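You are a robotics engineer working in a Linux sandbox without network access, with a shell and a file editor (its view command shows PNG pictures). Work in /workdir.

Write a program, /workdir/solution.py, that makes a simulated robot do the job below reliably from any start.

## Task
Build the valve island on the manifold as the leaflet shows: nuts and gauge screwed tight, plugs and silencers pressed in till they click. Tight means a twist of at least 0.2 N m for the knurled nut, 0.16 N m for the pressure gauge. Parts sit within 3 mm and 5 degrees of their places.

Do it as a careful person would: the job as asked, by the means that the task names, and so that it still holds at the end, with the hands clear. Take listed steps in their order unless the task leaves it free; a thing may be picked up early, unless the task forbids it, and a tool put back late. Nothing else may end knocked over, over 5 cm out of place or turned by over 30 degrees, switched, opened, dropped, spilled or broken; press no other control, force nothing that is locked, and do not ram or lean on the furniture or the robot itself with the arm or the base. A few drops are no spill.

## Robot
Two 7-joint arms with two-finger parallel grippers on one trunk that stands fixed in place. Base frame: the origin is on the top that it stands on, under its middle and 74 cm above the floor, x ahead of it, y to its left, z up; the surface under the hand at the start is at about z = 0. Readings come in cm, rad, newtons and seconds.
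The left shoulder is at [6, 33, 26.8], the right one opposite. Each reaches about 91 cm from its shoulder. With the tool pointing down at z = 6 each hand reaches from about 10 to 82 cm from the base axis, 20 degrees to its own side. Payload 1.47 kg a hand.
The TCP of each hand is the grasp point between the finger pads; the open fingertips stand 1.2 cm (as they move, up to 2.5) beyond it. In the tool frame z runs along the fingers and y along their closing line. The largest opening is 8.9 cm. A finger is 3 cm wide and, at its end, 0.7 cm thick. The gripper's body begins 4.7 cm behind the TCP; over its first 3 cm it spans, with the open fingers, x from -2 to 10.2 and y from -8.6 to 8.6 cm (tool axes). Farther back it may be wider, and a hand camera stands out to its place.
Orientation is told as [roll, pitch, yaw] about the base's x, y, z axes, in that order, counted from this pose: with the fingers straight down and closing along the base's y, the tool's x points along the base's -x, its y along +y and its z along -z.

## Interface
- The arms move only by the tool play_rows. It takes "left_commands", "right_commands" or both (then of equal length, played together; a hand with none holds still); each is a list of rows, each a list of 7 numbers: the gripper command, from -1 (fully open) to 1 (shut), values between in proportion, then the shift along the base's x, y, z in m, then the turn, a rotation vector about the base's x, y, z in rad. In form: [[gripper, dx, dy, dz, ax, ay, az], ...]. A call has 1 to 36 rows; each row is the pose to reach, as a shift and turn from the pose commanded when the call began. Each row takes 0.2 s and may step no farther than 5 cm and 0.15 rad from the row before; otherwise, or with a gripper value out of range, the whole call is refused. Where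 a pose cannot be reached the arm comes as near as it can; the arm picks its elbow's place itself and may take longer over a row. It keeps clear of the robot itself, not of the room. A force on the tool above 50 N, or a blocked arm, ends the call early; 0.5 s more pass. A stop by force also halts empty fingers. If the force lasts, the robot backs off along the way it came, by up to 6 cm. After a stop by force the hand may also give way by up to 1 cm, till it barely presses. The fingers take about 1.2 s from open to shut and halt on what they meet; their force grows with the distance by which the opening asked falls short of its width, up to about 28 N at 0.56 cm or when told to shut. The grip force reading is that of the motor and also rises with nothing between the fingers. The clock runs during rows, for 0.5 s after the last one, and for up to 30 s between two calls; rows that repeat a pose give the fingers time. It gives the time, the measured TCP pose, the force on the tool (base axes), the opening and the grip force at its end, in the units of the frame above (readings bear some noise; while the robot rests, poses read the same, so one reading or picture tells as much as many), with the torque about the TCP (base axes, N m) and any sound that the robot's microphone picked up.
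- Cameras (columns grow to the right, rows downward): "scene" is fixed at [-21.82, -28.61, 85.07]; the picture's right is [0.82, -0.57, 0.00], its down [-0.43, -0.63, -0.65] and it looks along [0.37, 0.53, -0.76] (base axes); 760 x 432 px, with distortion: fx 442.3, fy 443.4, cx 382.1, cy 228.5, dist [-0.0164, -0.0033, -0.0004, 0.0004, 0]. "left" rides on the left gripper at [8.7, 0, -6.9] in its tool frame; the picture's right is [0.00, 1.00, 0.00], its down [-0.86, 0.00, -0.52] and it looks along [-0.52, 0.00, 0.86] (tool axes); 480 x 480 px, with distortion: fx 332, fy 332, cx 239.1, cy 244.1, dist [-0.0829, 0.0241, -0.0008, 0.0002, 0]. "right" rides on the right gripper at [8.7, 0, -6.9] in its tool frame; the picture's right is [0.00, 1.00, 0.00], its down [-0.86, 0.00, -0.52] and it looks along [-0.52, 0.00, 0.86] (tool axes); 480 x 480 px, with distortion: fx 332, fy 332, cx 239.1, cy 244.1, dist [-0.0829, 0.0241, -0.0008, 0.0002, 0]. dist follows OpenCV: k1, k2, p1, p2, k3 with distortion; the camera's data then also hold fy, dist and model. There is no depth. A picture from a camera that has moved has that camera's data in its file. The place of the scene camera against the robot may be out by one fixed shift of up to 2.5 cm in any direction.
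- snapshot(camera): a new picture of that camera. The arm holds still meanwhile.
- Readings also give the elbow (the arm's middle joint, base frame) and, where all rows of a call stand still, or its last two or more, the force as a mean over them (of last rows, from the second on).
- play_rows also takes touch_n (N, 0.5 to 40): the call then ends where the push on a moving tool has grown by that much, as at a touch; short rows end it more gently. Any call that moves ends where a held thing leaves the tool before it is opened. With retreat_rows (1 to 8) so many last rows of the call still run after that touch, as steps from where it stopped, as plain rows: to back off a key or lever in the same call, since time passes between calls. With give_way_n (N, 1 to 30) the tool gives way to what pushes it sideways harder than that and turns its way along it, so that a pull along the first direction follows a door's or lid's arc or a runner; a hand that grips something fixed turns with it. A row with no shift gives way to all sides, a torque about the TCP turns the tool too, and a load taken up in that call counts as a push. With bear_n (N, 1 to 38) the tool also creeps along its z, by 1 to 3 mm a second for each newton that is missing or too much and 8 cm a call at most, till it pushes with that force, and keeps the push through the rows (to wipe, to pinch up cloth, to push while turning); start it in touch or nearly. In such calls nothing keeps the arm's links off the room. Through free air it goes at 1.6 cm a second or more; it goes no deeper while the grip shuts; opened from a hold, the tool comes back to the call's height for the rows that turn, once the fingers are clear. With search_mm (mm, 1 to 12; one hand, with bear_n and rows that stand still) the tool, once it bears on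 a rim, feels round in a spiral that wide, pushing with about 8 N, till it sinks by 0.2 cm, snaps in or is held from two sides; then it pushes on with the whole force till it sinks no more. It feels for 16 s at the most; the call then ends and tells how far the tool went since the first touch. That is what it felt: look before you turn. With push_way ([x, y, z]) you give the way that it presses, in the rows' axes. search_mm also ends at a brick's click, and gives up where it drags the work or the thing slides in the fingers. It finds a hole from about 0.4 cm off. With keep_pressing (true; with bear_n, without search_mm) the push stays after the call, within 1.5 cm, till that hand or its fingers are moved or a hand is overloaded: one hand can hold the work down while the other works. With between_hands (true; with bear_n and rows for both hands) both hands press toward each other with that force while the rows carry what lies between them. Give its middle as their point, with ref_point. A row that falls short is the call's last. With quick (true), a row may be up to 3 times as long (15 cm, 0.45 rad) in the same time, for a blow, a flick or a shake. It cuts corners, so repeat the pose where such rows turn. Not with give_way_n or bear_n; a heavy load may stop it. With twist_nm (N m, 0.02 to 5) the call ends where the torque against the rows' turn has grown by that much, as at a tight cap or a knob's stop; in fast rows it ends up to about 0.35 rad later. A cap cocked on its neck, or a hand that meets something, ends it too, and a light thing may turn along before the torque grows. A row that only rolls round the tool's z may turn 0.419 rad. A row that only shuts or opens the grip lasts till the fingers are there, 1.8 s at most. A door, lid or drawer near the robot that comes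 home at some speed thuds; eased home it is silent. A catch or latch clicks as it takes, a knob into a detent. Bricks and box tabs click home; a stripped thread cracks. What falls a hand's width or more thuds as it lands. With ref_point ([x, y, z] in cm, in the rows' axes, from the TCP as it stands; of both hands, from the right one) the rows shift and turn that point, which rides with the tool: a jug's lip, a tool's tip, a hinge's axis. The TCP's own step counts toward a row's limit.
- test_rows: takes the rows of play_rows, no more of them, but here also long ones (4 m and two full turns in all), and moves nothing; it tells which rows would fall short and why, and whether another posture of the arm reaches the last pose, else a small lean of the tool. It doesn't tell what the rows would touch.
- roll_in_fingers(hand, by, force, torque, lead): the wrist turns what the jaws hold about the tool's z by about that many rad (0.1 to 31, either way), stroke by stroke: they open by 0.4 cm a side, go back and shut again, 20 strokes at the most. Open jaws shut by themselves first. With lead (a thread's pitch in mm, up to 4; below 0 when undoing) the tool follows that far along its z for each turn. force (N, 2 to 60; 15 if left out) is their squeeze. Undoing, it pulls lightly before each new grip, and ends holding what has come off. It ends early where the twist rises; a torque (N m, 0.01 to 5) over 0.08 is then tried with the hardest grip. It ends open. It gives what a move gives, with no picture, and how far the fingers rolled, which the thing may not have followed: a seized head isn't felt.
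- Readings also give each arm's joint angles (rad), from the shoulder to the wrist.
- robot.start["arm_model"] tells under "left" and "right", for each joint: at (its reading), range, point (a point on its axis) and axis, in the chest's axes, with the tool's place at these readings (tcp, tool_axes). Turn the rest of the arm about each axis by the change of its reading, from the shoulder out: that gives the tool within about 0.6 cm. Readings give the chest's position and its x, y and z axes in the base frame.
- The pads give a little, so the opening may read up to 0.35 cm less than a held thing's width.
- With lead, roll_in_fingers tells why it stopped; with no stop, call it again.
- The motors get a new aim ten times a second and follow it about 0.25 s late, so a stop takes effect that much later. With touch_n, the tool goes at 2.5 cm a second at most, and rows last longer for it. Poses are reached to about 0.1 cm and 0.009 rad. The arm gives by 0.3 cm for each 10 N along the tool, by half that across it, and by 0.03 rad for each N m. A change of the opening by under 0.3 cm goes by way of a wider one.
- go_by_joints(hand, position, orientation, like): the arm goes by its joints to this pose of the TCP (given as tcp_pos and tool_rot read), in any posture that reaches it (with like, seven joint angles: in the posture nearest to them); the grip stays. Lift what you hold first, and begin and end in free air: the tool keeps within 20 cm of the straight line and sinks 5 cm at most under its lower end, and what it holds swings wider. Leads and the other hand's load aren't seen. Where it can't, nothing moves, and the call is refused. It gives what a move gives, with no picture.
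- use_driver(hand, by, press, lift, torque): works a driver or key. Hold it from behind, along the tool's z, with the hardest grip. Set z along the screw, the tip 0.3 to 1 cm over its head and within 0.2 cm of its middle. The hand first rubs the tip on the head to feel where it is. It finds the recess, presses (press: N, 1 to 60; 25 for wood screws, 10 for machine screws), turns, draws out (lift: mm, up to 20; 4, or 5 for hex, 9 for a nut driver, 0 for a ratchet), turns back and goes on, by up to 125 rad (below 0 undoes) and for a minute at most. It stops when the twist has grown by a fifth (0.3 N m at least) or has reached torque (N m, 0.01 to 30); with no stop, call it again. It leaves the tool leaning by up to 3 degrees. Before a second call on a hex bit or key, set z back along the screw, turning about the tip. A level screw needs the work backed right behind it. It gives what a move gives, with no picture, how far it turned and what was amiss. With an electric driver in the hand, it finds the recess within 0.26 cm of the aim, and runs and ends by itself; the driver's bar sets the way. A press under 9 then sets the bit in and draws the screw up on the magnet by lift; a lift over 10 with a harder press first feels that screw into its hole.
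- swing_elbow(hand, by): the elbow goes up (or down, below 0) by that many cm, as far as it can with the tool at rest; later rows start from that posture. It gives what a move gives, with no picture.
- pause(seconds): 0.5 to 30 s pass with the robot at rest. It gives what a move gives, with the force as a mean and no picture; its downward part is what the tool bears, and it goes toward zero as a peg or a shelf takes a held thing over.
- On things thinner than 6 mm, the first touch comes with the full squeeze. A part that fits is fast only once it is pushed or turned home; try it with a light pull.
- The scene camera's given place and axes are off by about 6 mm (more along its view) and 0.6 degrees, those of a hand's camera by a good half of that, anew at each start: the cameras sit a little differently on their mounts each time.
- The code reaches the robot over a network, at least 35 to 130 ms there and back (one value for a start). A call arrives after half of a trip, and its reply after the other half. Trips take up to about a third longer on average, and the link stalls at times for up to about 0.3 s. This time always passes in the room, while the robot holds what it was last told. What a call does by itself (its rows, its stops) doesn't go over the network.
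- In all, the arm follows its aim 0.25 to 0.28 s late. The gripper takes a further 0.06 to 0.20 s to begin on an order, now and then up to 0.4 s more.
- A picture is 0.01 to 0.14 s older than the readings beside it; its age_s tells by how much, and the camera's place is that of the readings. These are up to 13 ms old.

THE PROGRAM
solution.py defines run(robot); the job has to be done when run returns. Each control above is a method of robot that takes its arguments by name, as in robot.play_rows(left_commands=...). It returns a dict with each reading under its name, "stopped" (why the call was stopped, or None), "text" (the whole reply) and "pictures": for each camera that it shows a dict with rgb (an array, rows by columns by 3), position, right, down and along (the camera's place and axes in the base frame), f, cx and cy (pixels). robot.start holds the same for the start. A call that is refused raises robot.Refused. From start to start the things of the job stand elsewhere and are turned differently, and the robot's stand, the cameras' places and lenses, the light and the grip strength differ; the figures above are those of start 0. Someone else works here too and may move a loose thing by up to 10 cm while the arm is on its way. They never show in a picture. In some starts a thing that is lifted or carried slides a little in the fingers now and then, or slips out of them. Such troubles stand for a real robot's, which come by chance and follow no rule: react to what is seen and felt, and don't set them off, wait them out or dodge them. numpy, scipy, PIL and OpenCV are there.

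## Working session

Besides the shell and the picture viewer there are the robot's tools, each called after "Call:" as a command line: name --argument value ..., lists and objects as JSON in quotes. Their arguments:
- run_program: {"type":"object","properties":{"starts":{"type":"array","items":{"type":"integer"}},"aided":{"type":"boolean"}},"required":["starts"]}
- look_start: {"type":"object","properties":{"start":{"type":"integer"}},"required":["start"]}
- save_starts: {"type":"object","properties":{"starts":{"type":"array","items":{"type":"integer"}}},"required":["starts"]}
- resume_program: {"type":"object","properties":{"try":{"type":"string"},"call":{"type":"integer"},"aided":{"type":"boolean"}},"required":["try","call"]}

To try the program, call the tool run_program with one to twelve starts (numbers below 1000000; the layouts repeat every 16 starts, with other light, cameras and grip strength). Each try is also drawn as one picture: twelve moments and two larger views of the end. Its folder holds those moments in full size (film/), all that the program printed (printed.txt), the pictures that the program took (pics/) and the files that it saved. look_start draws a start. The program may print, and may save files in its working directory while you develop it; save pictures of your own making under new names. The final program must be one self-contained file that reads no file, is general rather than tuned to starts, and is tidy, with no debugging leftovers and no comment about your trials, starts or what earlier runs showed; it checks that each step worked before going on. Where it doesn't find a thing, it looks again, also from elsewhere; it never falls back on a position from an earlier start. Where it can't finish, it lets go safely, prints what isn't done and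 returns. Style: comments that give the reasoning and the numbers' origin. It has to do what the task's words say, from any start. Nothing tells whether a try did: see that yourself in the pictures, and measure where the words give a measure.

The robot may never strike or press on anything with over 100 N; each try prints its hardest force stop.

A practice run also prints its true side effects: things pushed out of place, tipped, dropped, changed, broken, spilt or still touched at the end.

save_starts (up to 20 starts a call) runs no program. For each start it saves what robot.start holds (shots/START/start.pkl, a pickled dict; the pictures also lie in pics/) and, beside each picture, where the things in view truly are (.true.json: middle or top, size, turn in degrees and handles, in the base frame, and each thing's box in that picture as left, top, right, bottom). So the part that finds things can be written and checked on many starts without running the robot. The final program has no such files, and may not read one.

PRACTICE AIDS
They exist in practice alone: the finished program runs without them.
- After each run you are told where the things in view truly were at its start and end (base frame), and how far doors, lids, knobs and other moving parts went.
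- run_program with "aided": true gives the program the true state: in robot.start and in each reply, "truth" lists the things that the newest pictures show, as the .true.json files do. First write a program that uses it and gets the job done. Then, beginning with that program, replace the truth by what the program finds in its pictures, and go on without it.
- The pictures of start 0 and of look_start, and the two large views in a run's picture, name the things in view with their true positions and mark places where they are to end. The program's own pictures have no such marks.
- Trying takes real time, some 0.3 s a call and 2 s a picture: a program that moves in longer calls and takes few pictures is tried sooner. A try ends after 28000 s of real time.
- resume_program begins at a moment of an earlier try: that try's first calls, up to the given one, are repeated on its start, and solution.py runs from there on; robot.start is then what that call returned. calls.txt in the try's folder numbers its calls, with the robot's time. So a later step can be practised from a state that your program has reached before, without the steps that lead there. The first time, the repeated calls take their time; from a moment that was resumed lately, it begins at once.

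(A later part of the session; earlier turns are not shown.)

```bash
cd /workdir; cat dev/src/40_room.py dev/src/38_edges.py dev/src/32_colours.py dev/src/30_picture.py
```

```text
# --------------------------------------------------------------------------------------
# What is known of the room
# --------------------------------------------------------------------------------------
MAP_LOW, MAP_HIGH = np.array([-8, -110]), np.array([110, 110])  # the map has cells of 1 cm
SHARP = 10.0  # pixels to the cm that tell a part's ends apart and place it well enough to grasp


class Room:
    """The table, the fixed things on it and the parts, as the pictures have shown them."""

    def __init__(self, right_limit):
        self.bare = np.zeros(MAP_HIGH - MAP_LOW, bool)  # cells seen to be table
        self.low, self.high = np.array([0.0, -40.0]), np.array([62.0, 40.0])  # round the arms' feet
        self.right_limit = right_limit
        self.manifold = self.plate = self.leaflet = None
        self.parts = []

    def on_table(self, points, margin=0.0):
        return ((points[..., :2] > self.low + margin) & (points[..., :2] < self.high - margin)).all(-1)

    def map_table(self, picture):
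        """Widens the known table by what a picture shows of it."""
        pixels, _ = picture.level_view(MAP_LOW, MAP_HIGH, 0, 1)
        like = (np.abs(picture.colours) < (0.5, 0.06, 0.035)).all(-1).astype(np.uint8)
        cells = (sample(like, np.round(pixels)) > 0) & picture.shows(pixels)
        self.bare |= ndimage.binary_opening(cells, np.ones((5, 5)))
        # The floor has the table's colour, so take the edge that several lines across agree on.
        for axis, lines in enumerate((self.bare.T, self.bare)):
            lines = lines[lines.sum(1) > 15]
            if len(lines):
                first, last = lines.argmax(1), lines.shape[1] - 1 - lines[:, ::-1].argmax(1)
                self.low[axis] = min(self.low[axis], MAP_LOW[axis] + np.percentile(first, 35))
                self.high[axis] = max(self.high[axis], MAP_LOW[axis] + np.percentile(last, 65))

    def solids(self, without=()):
        """What the arms have to keep clear of. Walls may stand at the far and the right edge."""
        solids = FIXED_BODY + [
            Solid.between((-99, -200, -9), (200, 200, 0), 0.12),
            Solid.between((self.high[0], -200, 0), (200, 200, 200), 1.0),
            Solid.between((-99, -200, 0), (200, min(self.right_limit, self.low[1]), 200), 0.0)]
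        if self.leaflet is None:  # the tallest thing, 26 cm, may still be anywhere
            return solids + [Solid.between((20, -200, 0), (200, 200, 28), 0.0),
                             Solid.between((-99, -200, 0), (20, 200, 12), 0.0)]
        solids += [Solid.between((0, -21.3, 0), (8, 21.3, 30.2), 0.7, self.leaflet @ CARD),
                   Solid.between((8, -21.3, 0), (19.3, 21.3, 14), 0.7, self.leaflet),
                   Solid.between((0, -21.3, 0), (19.3, 21.3, 0.2), 0.7, self.leaflet)]
        if self.plate is not None:  # pins stand 0.6 cm out of it
            solids.append(Solid.between((-9.5, -10.5, 0), (9.5, 10.5, PLATE_TOP + 0.55), 0.12, self.plate))
        if self.manifold is not None:
            solids += [Solid.between((-5.2, -18, 0), (5.2, 17.6, MANIFOLD_TOP), 0.12, self.manifold),
                       Solid.between((-1.9, -20.4, 0), (1.9, 20, 1.1), 0.15, self.manifold)]
            solids += [Solid.between((STUD_X - 0.4, y - 0.4, 0), (STUD_X + 0.4, y + 0.4, STUD_TOP), 0.15,
                                     self.manifold, cylinder=True) for y in STATIONS]
        return solids + [part.solid() for part in self.parts if part not in without]

    def expected(self, picture, parts=(), hidden=()):
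        """The material that each pixel should show with these parts; unknown on hidden fixtures."""
        canvas = np.where(self.on_table(picture.ground(), 1.5), MATERIAL["table"], UNKNOWN)
        canvas = canvas.astype(np.uint8).repeat(4, 0).repeat(4, 1)
        for shape, pose in ((LEAFLET_SHAPE, self.leaflet), (PLATE_SHAPE, self.plate),
                            (MANIFOLD_SHAPE, self.manifold)):
            if pose is not None:
                values = [UNKNOWN] * len(shape.prisms) if shape in hidden else shape.materials
                shape.paint(canvas, pose, picture, values)
        for part in parts:  # with a rim of 3 pixels for its blur and the error of its pose
            cover = np.zeros_like(canvas)
            part.kind.shape.paint(cover, part.pose, picture, [1] * len(part.kind.shape.prisms))
            canvas[cv2.dilate(cover, np.ones((7, 7))) > 0] = UNKNOWN
        return canvas

    def evidence(self, picture, without=()):
        """Evidence for parts other than the known ones, or for those left out."""
        parts = [part for part in self.parts if part not in without]
        return Evidence(picture, self.expected(picture, parts, (LEAFLET_SHAPE, MANIFOLD_SHAPE)))

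    def levels(self, picture, pixel):
        """The heights on which something that shows at a pixel may lie."""
        if self.plate is None:
            return [0.0]
        inside = -np.max(np.abs(apply(inverse(self.plate), picture.on_level(pixel, 3.0))[:2]) - (9.5, 10.5))
        return [PLATE_TOP] * bool(inside > -1.5) + [0.0] * bool(inside < 2.0)

    def fits_in(self, part, without=None):
        """Whether a part would lie clear of the fixed things and the other parts."""
        inner = part.middle + 0.6 * (apply(part.pose, part.kind.shape.corners) - part.middle)
        inner[:, 2] = part.middle[2]
        return all((solid.distance(inner) + solid.gap).min() > 0 for solid in self.solids([without])
                   if solid.half[2] < 50)

    def observe(self, picture, afresh=()):
        """Brings the loose parts up to date with a picture: any of them may have been moved."""
        for part in [part for part in self.parts if not part.fitted]:
            pixel, density = picture.project(part.middle), picture.scale_at(part.middle)
            if np.abs(pixel - picture.centre).max() > 240:
                continue
            evidence = self.evidence(picture, [part])
            _, mean, share = evidence.score(part.kind.shape, part.pose)
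            doubtful = (share > 0.6 and mean < part.kind.contrast
                        and fit_edges(part.kind.shape, part.pose, [picture])[1] < 0.45)
            if share > 0.6 and (part in afresh or doubtful or density * share ** 3 > 1.3 * part.sharpness):
                found = evidence.identify(pixel, self.levels(picture, pixel), expected=part)
                if found is not None and found.kind is part.kind and self.fits_in(found, part):
                    elsewhere = np.linalg.norm(found.middle - part.middle) > 0.4
                    if elsewhere or doubtful or found.sharpness > min(part.sharpness, SHARP):
                        part.pose, part.sharpness = found.pose, found.sharpness
                        part.quality = found.quality  #DBG
                elif doubtful or found is not None and found.sharpness > part.sharpness:
                    log('   gone', part.kind.name, part.middle, mean, share, found and found.kind.name)  #DBG
                    self.parts.remove(part)

        tried, evidence = [], self.evidence(picture)
        size = 1 / picture.scale_at(picture.on_level(picture.centre, 2.0))
        while len(tried) < 30:
            pixel = next((pixel for pixel in evidence.surprises(size)
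                          if all(np.linalg.norm(pixel - other) * size > 1.0 for other in tried)), None)
            if pixel is None:
                break
            tried.append(pixel)
            found = evidence.identify(pixel, self.levels(picture, pixel))
            if found is not None and self.fits_in(found):
                log('   new', found.kind.name, found.middle, log_pose(found.pose)[-22:], np.array(found.quality), found.sharpness)  #DBG
                self.parts.append(found)
                evidence = self.evidence(picture)


# --------------------------------------------------------------------------------------
# Fitting a shape's edges to pictures, which gives its pose to a fraction of a pixel
# --------------------------------------------------------------------------------------
ON_LEVEL = np.diag([1.0, 1.0, 0, 0, 0, 0.3])[[0, 1, 5]]  # what a thing at rest is free to do


def find_edges(picture, points, runs, reach):
    """Seeks the clearest edge within `reach` pixels across each point of a model's edge.

    Returns the directions searched, how far off the edges are, and how clear (0 to 1).
    """
    pixels = picture.project(points)
    along = unit(picture.project(points + 0.01 * runs) - pixels)
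    across = along[:, ::-1] * (1, -1)
    steps = np.arange(-reach - 1.5, reach + 1.6, 0.5)
    line = pixels[:, None] + steps[:, None] * across[:, None]
    colours = sum(sample(picture.tones, line + side * along[:, None]) for side in (-1.2, 0, 1.2)) / 3
    slope = np.linalg.norm(colours[:, 4:] - colours[:, :-4], axis=-1)
    before, here, after, steps = slope[:, :-2], slope[:, 1:-1], slope[:, 2:], steps[3:-3]
    peaks = (here >= before) & (here > after)
    merit = peaks * np.sqrt(here) * np.exp(-0.5 * (steps / reach) ** 2)
    best = np.arange(len(points)), merit.argmax(1)
    bend = np.maximum(2 * here[best] - before[best] - after[best], 1e-6)
    offsets = steps[best[1]] + 0.25 * np.clip((after[best] - before[best]) / bend, -1, 1)
    return across, offsets, peaks[best] * np.clip((here[best] - 0.04) / 0.16, 0, 1)


def fit_edges(shape, pose, pictures, freedom=ON_LEVEL, reaches=(4, 3, 2, 1.5, 1.5)):
    """Moves a pose till the shape's edges lie on the pictures' edges.

    Each row of `freedom` is a likely shift and turn (base axes, about the shape's middle).
    Returns the pose and the share of the edges that the pictures confirm.
    """
    total, support = np.zeros(len(freedom)), 0.0
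    for reach in reaches:
        middle, rows = apply(pose, shape.middle), []
        for picture in pictures:
            points, runs, lengths = shape.edges(pose, picture)
            if len(points):
                across, offsets, clear = find_edges(picture, points, runs, reach)
                motions = freedom[:, None, :3] + np.cross(freedom[:, None, 3:], points - middle)
                flows = (picture.project(points + 0.01 * motions) - picture.project(points)) / 0.01
                spans = np.linalg.norm(picture.project(points + lengths[:, None] * runs)
                                       - picture.project(points), axis=1)
                rows.append(((flows * across).sum(-1).T, offsets, clear, spans))
        if not rows:
            return pose, 0.0
        rates, offsets, clear, spans = (np.concatenate(column) for column in zip(*rows))
        step = np.zeros(len(freedom))
        for tolerance in reach * np.array([0.7, 0.45, 0.3, 0.3]):
            misfit = offsets - rates @ step
            # Errors are shared along an edge: 10 pixels of it count as one reading.
            weights = clear * spans / 10 / (1 + (misfit / tolerance) ** 2) ** 2 / 0.4 ** 2
            step = np.linalg.solve(rates.T @ (weights[:, None] * rates) + np.eye(len(freedom)),
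                                   rates.T @ (weights * offsets) - total)
        total += step
        change = step @ freedom
        pose = shift(change[:3]) @ turn_about(middle, change[3:]) @ pose
        support = np.average(clear * (np.abs(offsets - rates @ step) < 0.9), weights=spans + 1e-9)
    return pose, support


# Lightness, yellowness and greenness of each material against the table: (mean, spread).
MATERIALS = {
    "table": ((0.0, 0.0, 0.0), (0.10, 0.018, 0.012)),
    "paper": ((0.2, -0.13, -0.04), (0.22, 0.035, 0.02)),
    "plate": ((-0.4, -0.28, -0.03), (0.2, 0.04, 0.02)),
    "metal": ((0.22, -0.185, -0.033), (0.3, 0.06, 0.028)),
    "steel": ((-0.6, -0.23, -0.03), (0.28, 0.045, 0.018)),
    "white": ((0.22, -0.138, -0.03), (0.28, 0.028, 0.02)),
    "label": ((-0.25, -0.08, -0.005), (0.28, 0.04, 0.013)),
    "grey": ((-0.08, -0.16, -0.02), (0.33, 0.055, 0.017)),
    "black": ((-0.58, -0.15, -0.037), (0.28, 0.065, 0.018)),
    "hole": ((-1.0, -0.2, -0.07), (0.24, 0.3, 0.05)),
    "gold": ((-0.15, 0.56, 0.155), (0.32, 0.18, 0.07)),
    "brass": ((-0.3, 0.16, 0.04), (0.42, 0.14, 0.04)),
    "blue": ((-0.35, -0.82, -0.02), (0.3, 0.29, 0.045)),
    "navy": ((-0.5, -0.36, -0.06), (0.25, 0.18, 0.025)),
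    "orange": ((0.0, 0.5, -0.02), (0.18, 0.3, 0.055)),
}
SHADE = ((-0.35, -0.015, 0.0), (0.25, 0.025, 0.015))
# Glossy parts turn pale where they mirror a lamp.
GLARE = {"gold": ((0.3, 0.15, 0.02), (0.15, 0.15, 0.05)), "black": ((0.0, -0.17, -0.04), (0.2, 0.04, 0.015))}
MATERIAL = {name: index for index, name in enumerate(MATERIALS)}
UNKNOWN = len(MATERIALS)


def colour_cost(colours, mean, spread):
    """Minus the log likelihood of each colour, with long tails."""
    off = (colours - np.float32(mean)) / np.float32(spread)
    return 4 * np.log1p(np.einsum("...i,...i", off, off) / 8) + float(np.log(spread).sum())


def ground_cost(colours):
    """The same for an even surface that the colours are relative to, in light or in shade."""
    return np.minimum(colour_cost(colours, *MATERIALS["table"]), colour_cost(colours, *SHADE) + 0.5)


def material_cost(colours, name):
    cost = colour_cost(colours, *MATERIALS[name])
    return np.minimum(cost, colour_cost(colours, *GLARE[name]) + 2) if name in GLARE else cost


def local_colour(colours, likely, usual):
    """How the colour of a broad surface drifts over the picture, from where it likely shows."""
    small, likely = colours[2::4, 2::4], likely[2::4, 2::4]
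    nearby = np.broadcast_to(usual, small.shape)
    for spread in ((0.6, 0.04, 0.04), (0.3, 0.03, 0.03)):
        weight = likely * np.exp(-0.5 * (((small - nearby) / spread) ** 2).sum(-1))
        total = cv2.GaussianBlur(np.dstack([weight[..., None] * (small - usual), weight]), (0, 0), 6)
        nearby = usual + total[..., :3] / (total[..., 3:] + 0.1)  # a faint likeness draws little
    return cv2.resize(nearby.astype(np.float32), colours.shape[1::-1])


# --------------------------------------------------------------------------------------
# Pictures
# --------------------------------------------------------------------------------------
# Logarithms of red, green and blue to lightness, yellowness and greenness.
OPPONENTS = np.array([[1 / 3, 1, -0.5], [1 / 3, 0, 1], [1 / 3, -1, -0.5]], np.float32)

# The corners of a solid that just encloses the ball of radius 1.
BALL = 1.13 * unit([corner for corner in itertools.product((-1, 0, 1), repeat=3) if any(corner)])


def camera_pose(data):
    pose = frame(data["right"], data["down"], data["along"], data["position"])
    pose[:3, :3] = Rotation.from_matrix(pose[:3, :3]).as_matrix()
    return pose


def sample(image, pixels):
    """An image's values between its pixels."""
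    pixels = np.asarray(pixels, np.float32)
    rows = pixels if pixels.ndim == 3 else pixels.reshape(1, -1, 2)
    values = cv2.remap(image, rows, None, cv2.INTER_LINEAR, borderMode=cv2.BORDER_REPLICATE)
    return values.reshape(pixels.shape[:-1] + image.shape[2:])


class Picture:
    """A hand camera's picture with its pose and lens, and the pixels that the robot leaves clear."""

    def __init__(self, data, tool, mount):
        self.rgb, self.tool, self.pose = data["rgb"], tool, tool @ mount
        self.focal = np.array([data["f"], data.get("fy", data["f"])])
        self.centre = np.array([data["cx"], data["cy"]])
        self.distortion = np.array(data.get("dist", np.zeros(5)), float)
        self.clear = np.zeros(self.rgb.shape[:2], np.uint8)
        self.clear[2:-30, 2:-2] = 1  # the gripper's body shows in the last rows
        self.hidden = None
        # In logarithms a contrast is the same in light and in shade; the 20 keeps grain down.
        self.tones = np.log(self.rgb.astype(np.float32) + 20)

    @property
    def eye(self):
        return self.pose[:3, 3]

    def project(self, points):
        """Pixels of points in the base frame; far outside the picture for those behind it."""
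        own = (np.asarray(points) - self.eye) @ self.pose[:3, :3]
        depth = np.maximum(own[..., 2], 1e-3)
        x, y = own[..., 0] / depth, own[..., 1] / depth
        r2 = np.minimum(x * x + y * y, 2.0)  # the lens formula folds back beyond the picture
        k1, k2, p1, p2, k3 = self.distortion
        radial = 1 + r2 * (k1 + r2 * (k2 + r2 * k3))
        bent = np.stack([x * radial + 2 * p1 * x * y + p2 * (r2 + 2 * x * x),
                         y * radial + 2 * p2 * x * y + p1 * (r2 + 2 * y * y)], -1)
        return np.clip(self.centre + self.focal * bent, -2e4, 2e4)

    def on_level(self, pixels, height):
        """Where the rays through these pixels meet a level plane."""
        pixels = np.asarray(pixels, float)
        lens = np.array([[self.focal[0], 0, self.centre[0]], [0, self.focal[1], self.centre[1]],
                         [0, 0, 1]])
        straight = cv2.undistortPoints(pixels.reshape(-1, 1, 2), lens, self.distortion)[:, 0]
        rays = np.column_stack([straight, np.ones(len(straight))]) @ self.pose[:3, :3].T
        points = self.eye + rays * ((height - self.eye[2]) / np.minimum(rays[:, 2:], -1e-3))
        return points.reshape(pixels.shape[:-1] + (3,))

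    def ground(self):
        """For each fourth pixel, the point of the table's plane that it looks at."""
        height, width = self.clear.shape
        return self.on_level(np.dstack(np.meshgrid(np.arange(2, width, 4), np.arange(2, height, 4))), 0)

    def level_view(self, low, high, height, step):
        """Pixels that show a grid (x down, y across) on a level plane, and the grid's points."""
        x, y = np.meshgrid(*(np.arange(a, b, step) for a, b in zip(low, high)), indexing="ij")
        points = np.stack([x, y, np.full_like(x, height)], -1).astype(np.float32)
        return self.project(points), points

    def shows(self, pixels):
        return sample(self.clear, pixels) > 0

    def scale_at(self, point):
        """Pixels to the cm at a point."""
        return self.focal[0] / max((point - self.eye) @ self.pose[:3, 2], 1.0)

    def hide(self, balls):
        """Marks the pixels behind some balls (rows of x, y, z and radius) as not clear."""
        self.hidden = balls
        corners = balls[:, None, :3] + balls[:, None, 3:] * BALL
        depths = (corners - self.eye) @ self.pose[:3, 2]
        for outline, depth in zip(self.project(corners), depths):
            if (depth > 1.0).sum() > 13:
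                hull = cv2.convexHull(np.round(outline[depth > 1.0]).astype(np.int32))
                cv2.fillConvexPoly(self.clear, hull, 0)

    def balance(self, expected, last):
        """Takes all colours relative to the table's nearby, which rids them of the camera's
        cast and exposure and of broad shadows, and rates them as each material.

        `expected` tells what each pixel should show. Returns the table's colour; where too
        little of it shows, that is the `last` one of this camera.
        """
        colours = cv2.GaussianBlur(self.tones, (0, 0), 0.7) @ OPPONENTS
        on_table, on_plate = ((expected == MATERIAL[name]) & (self.clear > 0) for name in ("table", "plate"))
        table = last
        if on_table.mean() > 0.04 or last is None:
            # The table is the yellowest of the broad surfaces: close in on it from that side.
            chosen = colours[on_table if on_table.any() else ~on_table][::16]
            table = chosen[np.argsort(chosen[:, 1])[int(0.7 * len(chosen))]]
            for _ in range(4):
                table = np.median(chosen[np.abs(chosen - table)[:, 1] < 0.07], 0)
        self.colours = colours - local_colour(colours, on_table, table)
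        self.costs = np.dstack([material_cost(self.colours, name).astype(np.float16) for name in MATERIALS])
        self.costs[..., MATERIAL["table"]] = ground_cost(self.colours)
        if on_plate.sum() > 400:  # a nut is often only a little lighter than the plate next to it
            plate = local_colour(colours, on_plate, np.median(colours[on_plate], 0))
            self.costs[..., MATERIAL["plate"]] = ground_cost(colours - plate)
        return table
```

```bash
cd /workdir; cat dev/src/50_motion.py dev/src/60_survey.py
```

```text
# --------------------------------------------------------------------------------------
# Moving
# --------------------------------------------------------------------------------------
TRAVEL_GAP = 0.8  # kept on top of each solid's own gap where the arm goes fast
CAMERA_DOWN = 0.54  # the tool's pitch at which its camera looks straight down


def effort(change):
    """Rough cost of a change of the joint angles, in rad of the large joints."""
    return np.linalg.norm(change * (1, 1, 1, 1, 0.6, 0.6, 0.4), axis=-1)


class Hand:
    """One arm with its gripper and camera."""

    def __init__(self, cell, name):
        self.cell, self.name = cell, name
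        start = cell.robot.start
        self.arm = Kinematics(start, name)
        self.aim = self.pose  # the pose last commanded, which rows count from
        self.asked = self.opening  # the opening last commanded
        self.held = self.faces = None  # the part in the fingers, and the faces that they hold
        self.hold = np.eye(4)  # that part's pose in the tool's frame,
        self.sure = True  # unless it has not been found there by sight or by feel
        self.refusals = 0  # grips given up in a row because the picture didn't bear them out
        self.mount = inverse(self.pose) @ camera_pose(start["pictures"][name])
        self.table_colour = None
        self.parked = False
        self.shunned = []  # joint angles that the arm failed to get to

    def reading(self, key):
        return self.cell.reply[f"{self.name}_{key}"]

    @property
    def pose(self):
        return tool_pose(self.reading("tcp_pos"), *self.reading("tool_rot"))

    @property
    def joints(self):
        return np.array(self.reading("joint angles"))

    @property
    def opening(self):
        return float(np.clip(self.reading("opening"), 0, FULL_OPENING))

    @property
    def force(self):
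        return np.array(self.cell.reply.get(f"{self.name}_mean force", self.reading("ft_force")))

    @property
    def other(self):
        return next(hand for hand in self.cell.hands if hand is not self)

    def balls(self, loaded=True):
        """Balls that fill the gripper and what it holds, in the tool's frame."""
        balls = hand_balls(round(self.opening, 1))
        if self.held is None or not loaded:
            return balls
        return np.vstack([balls, moved_balls(self.hold, self.held.kind.balls)])

    def surroundings(self):
        """Everything that this arm has to keep clear of."""
        return self.cell.room.solids() + self.other.arm.solids(self.other.joints)

    # ---- rows ----

    def play(self, steps, **options):
        """Plays (opening, pose) steps as rows. Returns why the call stopped early, or None."""
        rows = []
        for opening, pose in steps:
            by, spin = difference(pose, self.aim)
            rows.append([float(v) for v in (1 - 2 * opening / FULL_OPENING, *by / 100, *spin)])
        begin, self.parked = self.aim, False
        reply = self.cell.take(self.cell.robot.play_rows(**{f"{self.name}_commands": rows}, **options))
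        stopped = reply["stopped"]
        row = re.search(r"row (\d+)", stopped or "")
        self.rows_done = min(int(row.group(1)), len(steps)) if row else len(steps)
        self.asked, end = steps[self.rows_done - 1]
        if stopped and "on the row's line" in stopped:
            way = unit(end[:3, 3] - begin[:3, 3])
            self.aim = moved(end, way * (way @ (self.pose[:3, 3] - end[:3, 3])))
        elif stopped or "out of reach" in reply["text"]:
            self.aim, stopped = self.pose, stopped or "out of reach"
        else:
            self.aim = end
        log_reply(self, 'rows%d %s' % (len(rows), options or ''))  #DBG
        self.check_load()
        return stopped

    def check_load(self):
        """Fingers that have lost their part go on shutting."""
        if self.held is not None and self.opening < self.faces.width - 0.6:
            kind, self.held = self.held.kind, None
            self.cell.lost.append((kind, self.pose[:3, 3]))
            raise Trouble(f"the {kind.name} has slipped out of the fingers")

    def line(self, *goals, step=2.5, rest=0, **options):
        """Goes straight to each pose, by `step` cm a row at the most, then rests for some rows."""
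        poses = []
        for begin, goal in zip((self.aim, *goals), goals):
            by, spin = difference(goal, begin)
            count = max(1, math.ceil(np.linalg.norm(by) / step), math.ceil(np.linalg.norm(spin) / 0.13))
            poses += [moved(begin, by * part, spin * part) for part in np.arange(1, count + 1) / count]
        steps = [(self.asked, pose) for pose in poses + poses[-1:] * rest]
        for first in range(0, len(steps), 36):
            stopped = self.play(steps[first:first + 36], **options)
            if stopped:
                return stopped
        return None

    def nudge(self, by, **options):
        return self.line(moved(self.aim, by), **options)

    def grip(self, opening):
        """Opens or shuts the fingers. A row that does nothing else lasts till they are there."""
        if abs(opening - self.asked) > 0.05:
            self.play([(opening, self.aim)] * 2)

    def settle(self, goal):
        """Takes up the 0.1 to 0.2 cm by which the joints stick short of a pose in free air.

        They move in steps of about 0.06 cm at the tool, so less than that is left alone.
        """
        for _ in range(3):
            by, spin = difference(goal, self.pose)
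            if np.linalg.norm(by[:2]) < 0.06 and np.linalg.norm(spin) < 0.006:
                break
            self.line(moved(self.aim, 0.75 * by, 0.75 * spin), rest=1)

    # ---- travel by the joints ----

    def slack(self, joints, solids, balls):
        """Least clearance of the links and of these balls on the tool, for sets of joint angles."""
        centres = apply(self.arm.forward(joints), balls[:, :3])
        return np.minimum(self.arm.clearance(joints, solids), clearance(centres, balls[:, 3], solids))

    def leg_is_clear(self, begin, end, solids):
        """Whether the joints can go evenly from one set of angles to another."""
        # 60 cm is about the longest lever: no point moves more than 1.2 cm between samples.
        count = math.ceil(np.abs(end - begin) @ (60, 60, 40, 45, 30, 30, 10) / 1.2 / 1.5) + 2
        slack = self.slack(np.linspace(begin, end, count), solids, self.balls())
        # An end that lies in a tight place may be left or reached, but not by a tighter one.
        ramp = 0.05 * np.arange(count)
        need = np.minimum(np.minimum(slack[0] + ramp, slack[-1] + ramp[::-1]) - 0.15, TRAVEL_GAP)
        return bool((slack >= need).all())

    @staticmethod
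    def tucked(base_angle, roll=0.0, shoulder=-0.62, third=0.0):
        """Joint angles with the arm drawn in and the hand pointing down from about 41 cm."""
        elbow = 1.5 - 0.92 * shoulder
        return np.array([base_angle - third, shoulder, third, elbow, 0, math.pi - shoulder - elbow, roll])

    def quickest(self, goal, vias, solids):
        """The quickest clear way to the goal by any of these postures, or None.

        Legs are only checked once they lie on the quickest way that is left.
        """
        nodes = np.vstack([self.joints, goal, *vias])
        costs, clear = 0.7 + effort(nodes[:, None] - nodes), set()
        for _ in range(200):
            before = csgraph.dijkstra(costs, indices=1, return_predecessors=True)[1]
            if before[0] < 0:
                break
            path = [0]
            while path[-1] != 1:
                path.append(before[path[-1]])
            for a, b in zip(path, path[1:]):
                if (a, b) not in clear and not self.leg_is_clear(nodes[a], nodes[b], solids):
                    costs[a, b] = costs[b, a] = np.inf
                    break
                clear.add((a, b))
            else:
                return nodes[path]
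        return None

    def route(self, goal, solids):
        """A way to the goal that goes straight, or by higher or drawn-in postures; or None."""
        ends, vias = np.array([self.joints, goal]), []
        for joints in ends:
            raised = shift([(0, 0, 5), (0, 0, 11), (0, 0, 22)]) @ self.arm.forward(joints)
            found, valid = self.arm.solve(raised, seed=joints)
            vias += list(found[valid])
        bearings = ends[:, 0] + 0.7 * ends[:, 2]
        for part, shoulder, third in itertools.product((0, 0.5, 1), (-0.62, -0.1), (0, 0.6, -0.6)):
            weights = (1 - part, part)
            vias.append(self.tucked(bearings @ weights, ends[:, 6] @ weights, shoulder, third))
        vias = np.array(vias + [self.tucked(0.0)])
        vias = vias[((vias > self.arm.limits[:, 0]) & (vias < self.arm.limits[:, 1])).all(1)]
        return self.quickest(goal, vias[self.slack(vias, solids, self.balls()) > TRAVEL_GAP], solids)

    def detour(self, goal, solids):
        """A way out of or into a tight place, or None: clear legs branch out at random from both
        ends, till two of them can be joined."""
        random = np.random.default_rng(len(self.shunned))
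        hubs = np.array([self.joints, goal, self.tucked(0.0)])
        trees = [[self.joints]], [[goal]]  # each holds ways from its end
        for count in range(400):
            tree, other = trees[count % 2], trees[1 - count % 2]
            target = np.clip(random.choice(hubs) + random.normal(0, 0.7, 7), *self.arm.limits.T)
            way = min(tree, key=lambda way: effort(target - way[-1]))
            node = way[-1] + (target - way[-1]) * min(1, 0.6 / effort(target - way[-1]))
            before, after = self.slack(np.array([way[-1], node]), solids, self.balls())
            if after > min(before, TRAVEL_GAP) and self.leg_is_clear(way[-1], node, solids):
                tree.append(way + [node])
                back = min(other, key=lambda way: effort(node - way[-1]))
                if self.leg_is_clear(node, back[-1], solids):
                    return self.quickest(goal, tree[-1][1:] + back[1:], solids)
        return None

    def travel(self, goal):
        """Goes through free air to these joint angles."""
        solids = self.surroundings()
        path = self.route(goal, solids)
        if path is None:
            path = self.detour(goal, solids)
            log('   detour', self.name, None if path is None else len(path), self.joints, goal)  #DBG
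        self.shunned.append(goal)
        if path is None:
            raise Trouble(f"the {self.name} arm finds no clear way")
        self.parked = False
        for begin, end in zip(path, path[1:]):
            self.follow(begin, end)
        self.shunned.pop()

    def reluctance(self, joints):
        """Extra cost for joint angles near those that the arm has failed to get to."""
        return sum(5.0 * (effort(joints - failed) < 0.25) for failed in self.shunned)

    def follow(self, begin, end):
        """Goes along a leg, halved till go_by_joints takes each piece as it is.

        It would seek another way for a tool that strays 20 cm from the line or sinks by 5 cm,
        and it may refuse to tip a load far in one go. It also keeps farther off the robot's own
        body than rows do, so those take over for a short piece that it refuses.
        """
        tools = self.arm.forward(np.linspace(begin, end, 9))
        way = tools[:, :3, 3]
        stray = np.linalg.norm(way - np.linspace(way[0], way[-1], 9), axis=1).max()
        steady = self.held is None or (tools[:, 2, :3] @ tools[0, 2, :3]).min() > math.cos(0.6)
        if stray < 14 and way[:, 2].min() > min(way[0, 2], way[-1, 2]) - 3 and steady and self.go(end):
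            return
        if effort(end - begin) > 0.2:
            self.follow(begin, (begin + end) / 2)
            self.follow((begin + end) / 2, end)
        elif self.line(*tools[4::4]) or np.abs(self.joints - end).max() > 0.4:
            raise Trouble(f"the {self.name} arm is refused its way")

    def go(self, joints):
        """One call of go_by_joints. Returns False if that is refused."""
        pose = self.arm.forward(joints)[0]
        try:
            reply = self.cell.take(self.cell.robot.go_by_joints(
                hand=self.name, position=pose[:3, 3].tolist(), orientation=angles_of(pose),
                like=joints.tolist()))
        except self.cell.robot.Refused:
            log('   refused', self.name, self.held is not None, self.joints, joints, traceback.format_exc()[-60:].strip())  #DBG
            return False
        self.aim = self.pose if reply["stopped"] else pose
        log_reply(self, 'go dq %.2f' % np.abs(self.joints - joints).max())  #DBG
        self.check_load()
        if reply["stopped"]:
            raise Trouble(f"the {self.name} arm stopped on its way: {reply['stopped']}")
        if np.abs(self.joints - joints).max() > 0.8:
            raise Trouble(f"the {self.name} arm took another posture than the one asked")
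        return True

    def parking_place(self):
        """Joint angles out of the other arm's way: drawn in and as far outward as there is room.
        The third joint does the turning, so that the shoulder's housing doesn't jut forward."""
        places = np.array([self.tucked(angle, third=angle) for angle in (-0.75, -0.5, -0.25, 0.0)])
        room = self.slack(places, self.cell.room.solids(), hand_balls(FULL_OPENING))
        return places[np.argmax(room > TRAVEL_GAP) if (room > TRAVEL_GAP).any() else -1]

    def park(self):
        if not self.parked:
            self.travel(self.parking_place())
            self.parked = True

    def reach_any(self, goals, costs):
        """Travels to the cheapest of some poses that it can get to."""
        solids, options = self.surroundings(), []
        for rank, posture in enumerate(POSTURES):
            joints, valid = self.arm.solve(goals, posture)
            index = np.flatnonzero(valid)
            if len(index):
                slack = self.slack(joints[index], solids, self.balls())
                total = (costs[index] + 0.5 * min(rank, 2) + effort(joints[index] - self.joints)
                         + self.reluctance(joints[index]))
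                options += [(cost + 0.3 * (AMPLE - room), joints[i])
                            for cost, room, i in zip(total, slack, index) if room > TRAVEL_GAP]
        if not options:
            raise Trouble(f"the {self.name} arm can't get there")
        best = [joints for _, joints in sorted(options, key=lambda option: option[0])[:6]]
        self.travel(next((joints for joints in best if self.route(joints, solids) is not None), best[0]))

    # ---- the camera ----

    def view(self, point, distance, leans=(0, 0.25, -0.25, 0.5, -0.5), unlike=(), why=""):
        """Pictures a point from some distance, with the camera as upright as there is room for.

        It turns the camera away from how it was turned for the pictures in `unlike`.
        """
        self.other.park()
        goals, costs = [], []
        for lean, yaw in itertools.product(leans, np.arange(16) * math.pi / 8):
            tool = tool_pose((0, 0, 0), pitch=CAMERA_DOWN + lean, yaw=yaw)
            goals.append(moved(tool, point - apply(tool @ self.mount, (0, 0, distance))))
            alike = max([0] + [tool[:3, 1] @ picture.tool[:3, 1] for picture in unlike])
            costs.append(5 * abs(lean - leans[0]) + 5 * alike)
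        # The mast and the arms' columns should not stand in the line of sight.
        eyes = (np.array(goals) @ self.mount)[:, None, :3, 3]
        sight = point + np.linspace(5 / distance, 1, 15)[:, None] * (eyes - point)
        hidden = AMPLE - clearance(sight, np.zeros(15), FIXED_BODY + COLUMNS)
        self.reach_any(np.array(goals), costs + 1.5 * hidden)
        return self.look(why)

    def snapshot(self, why=""):
        reply = self.cell.robot.snapshot(camera=self.name)
        picture = Picture(reply["pictures"][self.name], self.pose, self.mount)
        log_picture(self.cell, self.name, reply, why, picture)  #DBG
        return picture

    def look(self, why=""):
        """A picture from where the hand is, with the robot masked and the colours balanced."""
        picture = self.snapshot(why)
        self.hide_robot(picture)
        self.balance(picture)
        return picture

    def balance(self, picture):
        room = self.cell.room
        self.table_colour = picture.balance(room.expected(picture, room.parts), self.table_colour)

    def hide_robot(self, picture):
        balls = [MAST_BALLS, FOOT_BALLS]
        for hand in self.cell.hands:
            arm = hand.arm
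            links = np.column_stack([arm.centres(hand.joints[None])[0], arm.ball[:, 3] + 0.3])
            balls += [links[arm.ball_link < (6 if hand is self else 9)],
                      moved_balls(hand.pose, hand.balls(loaded=False)) + (0, 0, 0, 0.08)]
        picture.hide(np.vstack(balls))


# --------------------------------------------------------------------------------------
# Looking round
# --------------------------------------------------------------------------------------
# From 52 cm a camera takes in 70 cm of the table, so these points (for the left hand; mirrored
# for the right one) cover all that the arms reach, most of it twice.
LOOKOUTS = np.array([(38, 22, 0), (34, 58, 0), (20, 8, 0)], float)
OVERVIEW_HEIGHT = 52.0


class Cell:
    """The robot with its two hands, and the room round it."""

    def __init__(self, robot):
        self.robot, self.reply = robot, robot.start
        self.hands = self.left, self.right = Hand(self, "left"), Hand(self, "right")
        # A wall may stand close on the right: count on no more room there than the arm takes
        # now, or takes when it is drawn in (13.5 cm from its foot).
        arm = self.right.arm
        taken = (arm.centres(self.right.joints[None])[0, :, 1] - arm.ball[:, 3]).min()
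        self.room = Room(min(taken, arm.foot[1] - 13.5))
        self.sweeps = 0
        self.lost = []  # the kind of each part that has gone astray, and where that was noticed

    def take(self, reply):
        self.reply = reply
        return reply

    def sweep(self):
        """Pictures the whole table, each time from other places. Yields (hand, picture)."""
        stray = np.array([math.sin(2.4 * self.sweeps), math.sin(1.7 * self.sweeps), 0]) * 11
        self.sweeps += 1
        for hand in sorted(self.hands, key=lambda hand: (hand.parked, hand.arm.side)):
            for lookout in LOOKOUTS * (1, hand.arm.side, 1):
                for _ in range(2):  # a second try shuns the posture that failed
                    try:
                        picture = hand.view(lookout + stray, OVERVIEW_HEIGHT, why="over")
                    except Trouble:
                        log('no view', traceback.format_exc()[-150:])  #DBG
                        continue
                    self.room.map_table(picture)
                    yield hand, picture
                    break

    def survey(self):
        """Finds the table, the fixed things and the parts, and calibrates the cameras."""
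        room = self.room
        for hand in self.hands:
            if hand.pose[2, 3] < 34:  # up over whatever may stand about
                hand.nudge((0, 0, 35 - hand.pose[2, 3]), touch_n=8)
        for hand in sorted(self.hands, key=lambda hand: -hand.pose[1, 3] * hand.arm.side):
            hand.park()

        views, sightings = [], []
        for _ in range(3):
            for hand, picture in self.sweep():
                views.append((hand, picture))
                found = find_ports(picture)
                log('   ports', None if found is None else (len(found[1]), log_pose(found[0])))  #DBG
                if found is not None:
                    sightings.append((found[0], (hand.name, picture, *found[1:])))
            if sightings:
                self.calibrate(sightings, views)
                self.find_fixtures(views)
            if all(pose is not None for pose in (room.manifold, room.plate, room.leaflet)):
                break
        if room.manifold is None or room.leaflet is None:
            raise Trouble("the manifold or the leaflet is not to be seen")

        # Only pictures from near and far together tell a camera's shift from its tilt.
        for hand in sorted(self.hands, key=lambda hand: hand.parked):
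            good = []
            for attempt in range(8):
                point = apply(room.manifold, (0, 2 * (-1) ** attempt, MANIFOLD_TOP))
                distance = (29, 18, 22, 18)[len(good)] + attempt - len(good)
                picture = hand.view(point, distance, unlike=good, why="cal")
                views.append((hand, picture))
                found = ports_near(picture, room.manifold) if good else find_ports(picture)
                log('   ports', None if found is None else (len(found[1]), log_pose(found[0])))  #DBG
                if found is not None and agree(found[0], room.manifold):
                    sightings.append((found[0], (hand.name, picture, *found[1:])))
                    good.append(picture)
                    self.calibrate(sightings, views)
                if len(good) == 4:
                    break
        if self.calibrate(sightings, views) > 0.4:
            raise Trouble("the pictures of the manifold do not agree")
        self.find_fixtures(views)
        for hand, picture in views:
            picture.hide(picture.hidden)  # once more, since the camera's place has been corrected
            hand.balance(picture)
            room.observe(picture)

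    def calibrate(self, sightings, views):
        """Settles the manifold's pose and the cameras' mounts on the sightings that agree."""
        groups = [[other for other in sightings if agree(pose, other[0])] for pose, _ in sightings]
        group = max(groups, key=lambda group: sum(len(ports) for _, (_, _, ports, _) in group))
        self.room.manifold, mounts, misfit = calibrate(
            group[-1][0], {hand.name: hand.mount for hand in self.hands}, [seen for _, seen in group])
        for hand in self.hands:
            hand.mount = mounts[hand.name]
        for hand, picture in views:
            picture.pose = picture.tool @ hand.mount
        log('calibrated', len(group), 'of', len(sightings), log_pose(self.room.manifold), 'misfit', misfit, [h.mount[:3, 3] for h in self.hands])  #DBG
        return misfit

    def find_fixtures(self, views):
        room, pictures = self.room, [picture for _, picture in views]
        # The leaflet faces the robot to be read; the plate is the same either way round.
        for name, shape, yaws in (("leaflet", LEAFLET_SHAPE, np.arange(-0.8, 0.81, 0.1)),
                                  ("plate", PLATE_SHAPE, np.arange(0, math.pi, 0.13))):
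            pose = getattr(room, name)
            if pose is None:
                pose = find_fixture(shape, yaws, [room.evidence(picture) for picture in pictures])
            else:
                pose = fit_edges(shape, pose, pictures)[0]
            setattr(room, name, pose)
            log(name, None if pose is None else log_pose(pose))  #DBG


def agree(pose, other):
    """Whether two poses are as near as cameras that sit up to 1 cm off would see one thing."""
    by, spin = difference(pose, other)
    return np.linalg.norm(by) < 2.0 and np.linalg.norm(spin) < 0.06
```

```bash
cd /workdir; cat dev/ev.py; echo ------; cat /tmp/g1.py; echo ------; cat /tmp/g5.py; echo -----; cat /tmp/h1.py; echo -----; cat /tmp/h2.py; echo ----; cat /tmp/k7.py; echo ---; cat dev/e21.py; cat dev/build.py
```

```text
# helpers for offline evaluation
import sys,glob,pickle,time,os; sys.path.insert(0,'/workdir/dev')
from lib import *
import lib
lib._LOG[0]=open('/tmp/ev_log.txt','w')
class Stub: pass
_cells={}
def cell_for(f):
    dd=os.path.dirname(f)
    if dd not in _cells:
        c=Stub(); c.robot=Stub(); c.robot.start=c.reply=pickle.load(open(dd+'/start.pkl','rb')); c.hands=[Hand(c,'left'),Hand(c,'right')]; _cells[dd]=c
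    return _cells[dd]
def load(f,mounts=None,mask=True):
    d=pickle.load(open(f,'rb')); p=dict(d['pic']); p['rgb']=cv2.imdecode(p['rgb'],1); h=d['cam']
    if h=='scene': P=Picture(p,camera_pose(p),np.eye(4))
    else:
        tool=tool_pose(d[h+'_tcp_pos'],*d[h+'_tool_rot'])
        P=Picture(p,tool,inverse(tool)@d['pose'] if mounts is None else mounts[h])
        if mask:
            c=cell_for(f); c.reply=d

            c.hands[h=='right'].hide_robot(P)
    P.d=d; P.hand=h; P.truth=d['truth']; P.f=f; return P
def save(name,ims,cols=None,scale=1):
    ims=[cv2.resize(i,None,fx=scale,fy=scale,interpolation=cv2.INTER_CUBIC if scale>1 else cv2.INTER_AREA) if scale!=1 else i for i in ims]
    ims=[np.dstack([i]*3) if i.ndim==2 else i for i in ims]; cols=cols or len(ims)
    H=max(i.shape[0] for i in ims);W=max(i.shape[1] for i in ims)
    ims=[cv2.copyMakeBorder(i,0,H-i.shape[0],0,W-i.shape[1],0) for i in ims]
    while len(ims)%cols: ims.append(ims[0]*0)
    cv2.imwrite(name,np.vstack([np.hstack(ims[i:i+cols]) for i in range(0,len(ims),cols)])[...,::-1])
def load_old(f):
    d=pickle.load(open(f,'rb')); h=d['cam']; tool=tool_pose(d[h+'_tcp_pos'],*d[h+'_tool_rot'])
    v=np.array({'left':[0.009,-0.054,-0.135,-0.003,0.005,-0.003],'right':[0.447,0.196,0.67,-0.005,-0.002,0.001]}[h])
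    m=frame((0,1,0),unit((-.856,0,-.517)),unit((-.517,0,.856)),(8.65,0,-6.93))@shift(v[:3])@turn_by(v[3:])
    P=Picture(d['pictures'][h],tool,m); P.d=d; P.hand=h; P.truth=d.get('truth'); P.f=f; return P
def overlay(P,shape,pose,size=300,span=None,colour=(255,0,255),gain=1.0,txt=None):
    mid=apply(pose,shape.middle); c=P.project(mid); half=span or 1.1*shape.radius*P.focal[0]/np.linalg.norm(mid-P.eye); s=size/2/half
    M=np.array([[s,0,size/2-s*c[0]],[0,s,size/2-s*c[1]]]); im=cv2.warpAffine(P.rgb,M,(size,size),flags=cv2.INTER_CUBIC)
    if gain!=1: im=(255*(im/255.)**(1/gain)).astype(np.uint8)
    pts=shape.edges(pose,P)[0]
    if len(pts):
        for q in P.project(pts)@M[:,:2].T+M[:,2]: cv2.circle(im,tuple(np.round(q*8).astype(int)),5,colour,-1,cv2.LINE_AA,3)
    if txt: cv2.putText(im,txt,(2,12),0,0.42,(255,255,0),1)
    return im
def kind_of(t):
    for k in KINDS:
        w=k.name.split()
        if all(x in t['name'] for x in w): return k
def compare(parts,truth):
    out=[]; used=set()
    for t in truth:
        k=kind_of(t)
        if k is None: continue
        near=sorted(parts,key=lambda p:np.linalg.norm(p.middle[:2]-t['centre'][:2]))[:1]
        if not near or np.linalg.norm(near[0].middle[:2]-t['centre'][:2])>2: out.append('MISS %s %s'%(k.name,t['centre'])); continue
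        p=near[0]; used.add(id(p)); e=p.middle-t['centre']; dy=math.degrees(wrap(yaw_of(p.pose)-math.radians(t['yaw']+90)))
        bad=p.kind is not k or abs(math.degrees(tilt_of(p.pose))-t['tilt'])>10 or (not k.round and t['tilt']<2 and abs(dy)>10) or np.abs(e).max()>0.6
        if bad: out.append('BAD %s as %s e%s dyaw %.0f tilt %.0f/%d'%(k.name,p.kind.name,e,dy,math.degrees(tilt_of(p.pose)),t['tilt']))
    return out+['extra %s %s t%.0f'%(p.kind.name,p.middle,math.degrees(tilt_of(p.pose))) for p in parts if id(p) not in used]
def all_truth(Ps):
    out=[]
    for P in Ps:
        for t in P.truth:
            if not any(u['name']==t['name'] and np.linalg.norm(np.subtract(u['centre'],t['centre']))<0.5 for u in out): out.append(t)
    return out
DIRS=sorted(glob.glob('/workdir/runs/01[67]_start*'))
def room_of(d):
    R=Room(-46.5); R.manifold,R.plate,R.leaflet,R.low,R.high,R.right_limit,mounts=pickle.load(open(d+'/room.pkl','rb'))
    if os.path.exists(d+'/fix.pkl'): R.plate,R.leaflet=pickle.load(open(d+'/fix.pkl','rb'))
    R.low=np.array([-8,R.manifold[1,3]-65]); R.high=R.manifold[:2,3]+(47.5,65); return R,mounts
def pics_of(d,pat='p*.pkl'):
    R,mounts=room_of(d); last={}; out=[]
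    for f in sorted(glob.glob(d+'/p[0-9]*.pkl')):
        import fnmatch
        want=any(fnmatch.fnmatch(os.path.basename(f),p) for p in pat.split(','))
        if not want and (len(last)==2 or 'over' not in f): continue
        P=load(f,mounts); last[P.hand]=P.balance(R.expected(P),last.get(P.hand))
        if want: out.append(P)
    return R,out
def aim_of(P,d=18): return apply(P.pose,(0,0,d))
def true_pose(t):
    k=kind_of(t); T=flat(0,0,0,math.radians(t['yaw']+90)); m=apply(T,k.shape.middle); lvl=2.0 if t['centre'][2]-k.shape.middle[2]>1 else 0.0
    return k,shift((t['centre'][0]-m[0],t['centre'][1]-m[1],lvl))@T
------
import sys; sys.path.insert(0,'/workdir/dev')
from ev import *
from fake import Fake
def setup2(d):
    st=pickle.load(open(d+'/start.pkl','rb')); F=Fake(lib,st); c=Cell(F); R=c.room
    R.manifold,R.plate,R.leaflet,R.low,R.high,R.right_limit,m=pickle.load(open(d+'/room.pkl','rb'))
    for h in c.hands: h.mount=m[h.name]
    for h in c.hands:
        q=h.parking_place(); F._set(h.name,q,h.arm.forward(q)[0]); c.reply=F.r; h.aim=h.pose; h.parked=True
    return c,R
if __name__=='__main__':
  import glob
  for d in sorted(glob.glob('/workdir/runs/020_start*')):
    try: c,R=setup2(d)
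    except Exception as e: print(d,e); continue
    p=apply(R.manifold,(0,-15,0)); print(d[-2:],R.manifold[:2,3],p[:2],[np.linalg.norm(p-h.arm.foot).round(1) for h in c.hands], R.low, R.right_limit)
------
import sys; sys.path.insert(0,'/tmp')
from g1 import *
# chain simulation for a part in any rest, from a given place to a given seat
def chain(c,R,J,p,seat,verbose=True):
    out=[]
    for step in range(5):
        t=time.time(); plan,direct=J.plan(c.hands,p,seat)
        if plan is NO_PLAN: out.append('NO PLAN'); break
        a,b=plan.accesses
        out.append('%s %.1f w%.1f lean %.0f>%.0f to %s t%.0f (%.0fs)'%(plan.hand.name[0],plan.cost,plan.faces.width,math.degrees(lean_of(a.way[0])),math.degrees(lean_of(b.way[0])),'SEAT' if direct else b.place[:2,3],math.degrees(tilt_of(b.place)),time.time()-t))
        if direct: break
        p.pose=b.place; p.moves+=1
    return ' | '.join(out)
if __name__=='__main__':
  c,R=setup2('/workdir/runs/020_start'+sys.argv[1])
  J=Job(c); n=int(sys.argv[2])
  for s in J.seats[:n]: p=Part(s.kind,s.pose,20); p.fitted=True; s.part=p; s.done=True; R.parts.append(p)
  seat=J.seats[n]; K=seat.kind; at=np.array([float(sys.argv[3]),float(sys.argv[4]),0])
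  for ri in range(1,len(K.rests)):
    for yaw in (0,2):
        T=turn(Z,yaw)@K.rests[ri]; T=moved(T,(at-apply(T,K.shape.middle))*(1,1,0)); p=Part(K,T,17); R.parts.append(p)
        print(K.name,ri,yaw,chain(c,R,J,p,seat),flush=True); R.parts.remove(p)
-----
import sys; sys.path.insert(0,'/workdir/dev')
from l4 import *
lay=pickle.load(open('layouts.pkl','rb'))
for d in DIRS:
    c,R=setup(d)
    for p in R.parts:
        dist=min(np.linalg.norm(p.middle[:2]-(7.7,y)) for y in (-33,33))
        if dist<13.5 or np.linalg.norm(p.middle[:2])<13:
            G=grasps_for(p.kind); solids=R.solids([p]); site=pick_site(p)
            P=plan_grasp(c.hands,p.kind,G,[site],solids)
            # best slack against the guarded only
            fit=site.admits(G,1.6); i,pl=np.nonzero(fit); T=site.places[pl]@G.tools[i]; b=hand_balls(8.9)
            s=clearance(apply(T,b[:,:3]),b[:,3],GUARDED)
            k=s.argmax()
            print('L%d'%(int(d[-2:])%16),p.kind.name,p.middle,'yaw %.0f tilt %.0f'%(math.degrees(yaw_of(p.pose)),math.degrees(tilt_of(p.pose))),'dist %.1f'%dist,'guard best %.2f lean %.0f'%(s[k],math.degrees(lean_of(T[k]))),log_plan(P)[:90])
-----
import sys; sys.path.insert(0,'/workdir/dev')
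from l4 import *
T=Rotation.random(5).as_matrix()
for r in list(T)+[turn(Y,math.pi/2)[:3,:3]@turn(X,.3)[:3,:3]@FINGERS_DOWN[:3,:3]]:
    P=np.eye(4); P[:3,:3]=r; print(np.abs(tool_pose((0,0,0),*angles_of(P))-P).max())
for d,at in ((DIRS[12],(11.71,24.26)),(DIRS[14],(10.51,24.42))):
    c,R=setup(d); p=min(R.parts,key=lambda p:np.linalg.norm(p.middle[:2]-at)); t=time.time()
    P=plan_shove(c,p); print(p.kind.name,p.middle,log_plan(P),time.time()-t)
    by=P.accesses[2].place[:3,3]-P.accesses[0].place[:3,3]; p.pose=moved(p.pose,by*7/8)
    print('  then',p.middle,log_plan(plan_grasp(c.hands,p.kind,grasps_for(p.kind),[pick_site(p)],R.solids([p]))))
----
import sys,re; sys.path.insert(0,'/workdir/dev')
from ev import *
d='/workdir/runs/024_start82'; ims=[]
for f in sorted(glob.glob(d+'/p1[0-4]*.pkl')):
    P=load(f,mask=False)
    if not 1470<P.d['time']<1715: continue
    t=[t for t in P.truth if 'nut' in t['name'] and t['centre'][2]<4]
    pos=t[0]['centre'] if t else (16,-56.7,0.8) if P.d['time']<1670 else (28,12,.8)
    if np.abs(P.project(pos)-240).max()>235: continue
    s=P.scale_at(np.array(pos)); ims.append(overlay(P,Shape(rod('hole',(0,0,0),Z,0,0.01)),shift(pos),200,max(3*s,30),txt=os.path.basename(f)[1:-4]+(' t%d'%t[0]['tilt'] if t else '')))
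save('/tmp/a.png',ims,7)
---


def _quick(self):
    for index in (0, 4, 8, 12, 16, 18):
        self.fill(self.seats[index])
Job.build = _quick
import sys,glob,re,os
# build.py [final] [extra script] [-x prefix ...]
args=sys.argv[1:]; final='final' in args
parts=sorted(glob.glob('/workdir/dev/src/*.py'))
upto=[a for a in args if a.isdigit()]
if upto: parts=[p for p in parts if int(os.path.basename(p)[:2])<=int(upto[0])]
if final: parts=[p for p in parts if 'debug' not in p]
src=''.join(open(p).read() for p in parts+[a for a in args if a.endswith('.py')])
if final: src=''.join(l for l in src.splitlines(True) if '#DBG' not in l)
out='/workdir/dev/lib.py' if 'lib' in args else '/workdir/solution.py'
open(out,'w').write(src.rstrip()+'\n'); compile(src,out,'exec'); print(out,src.count('\n'),'lines')
```

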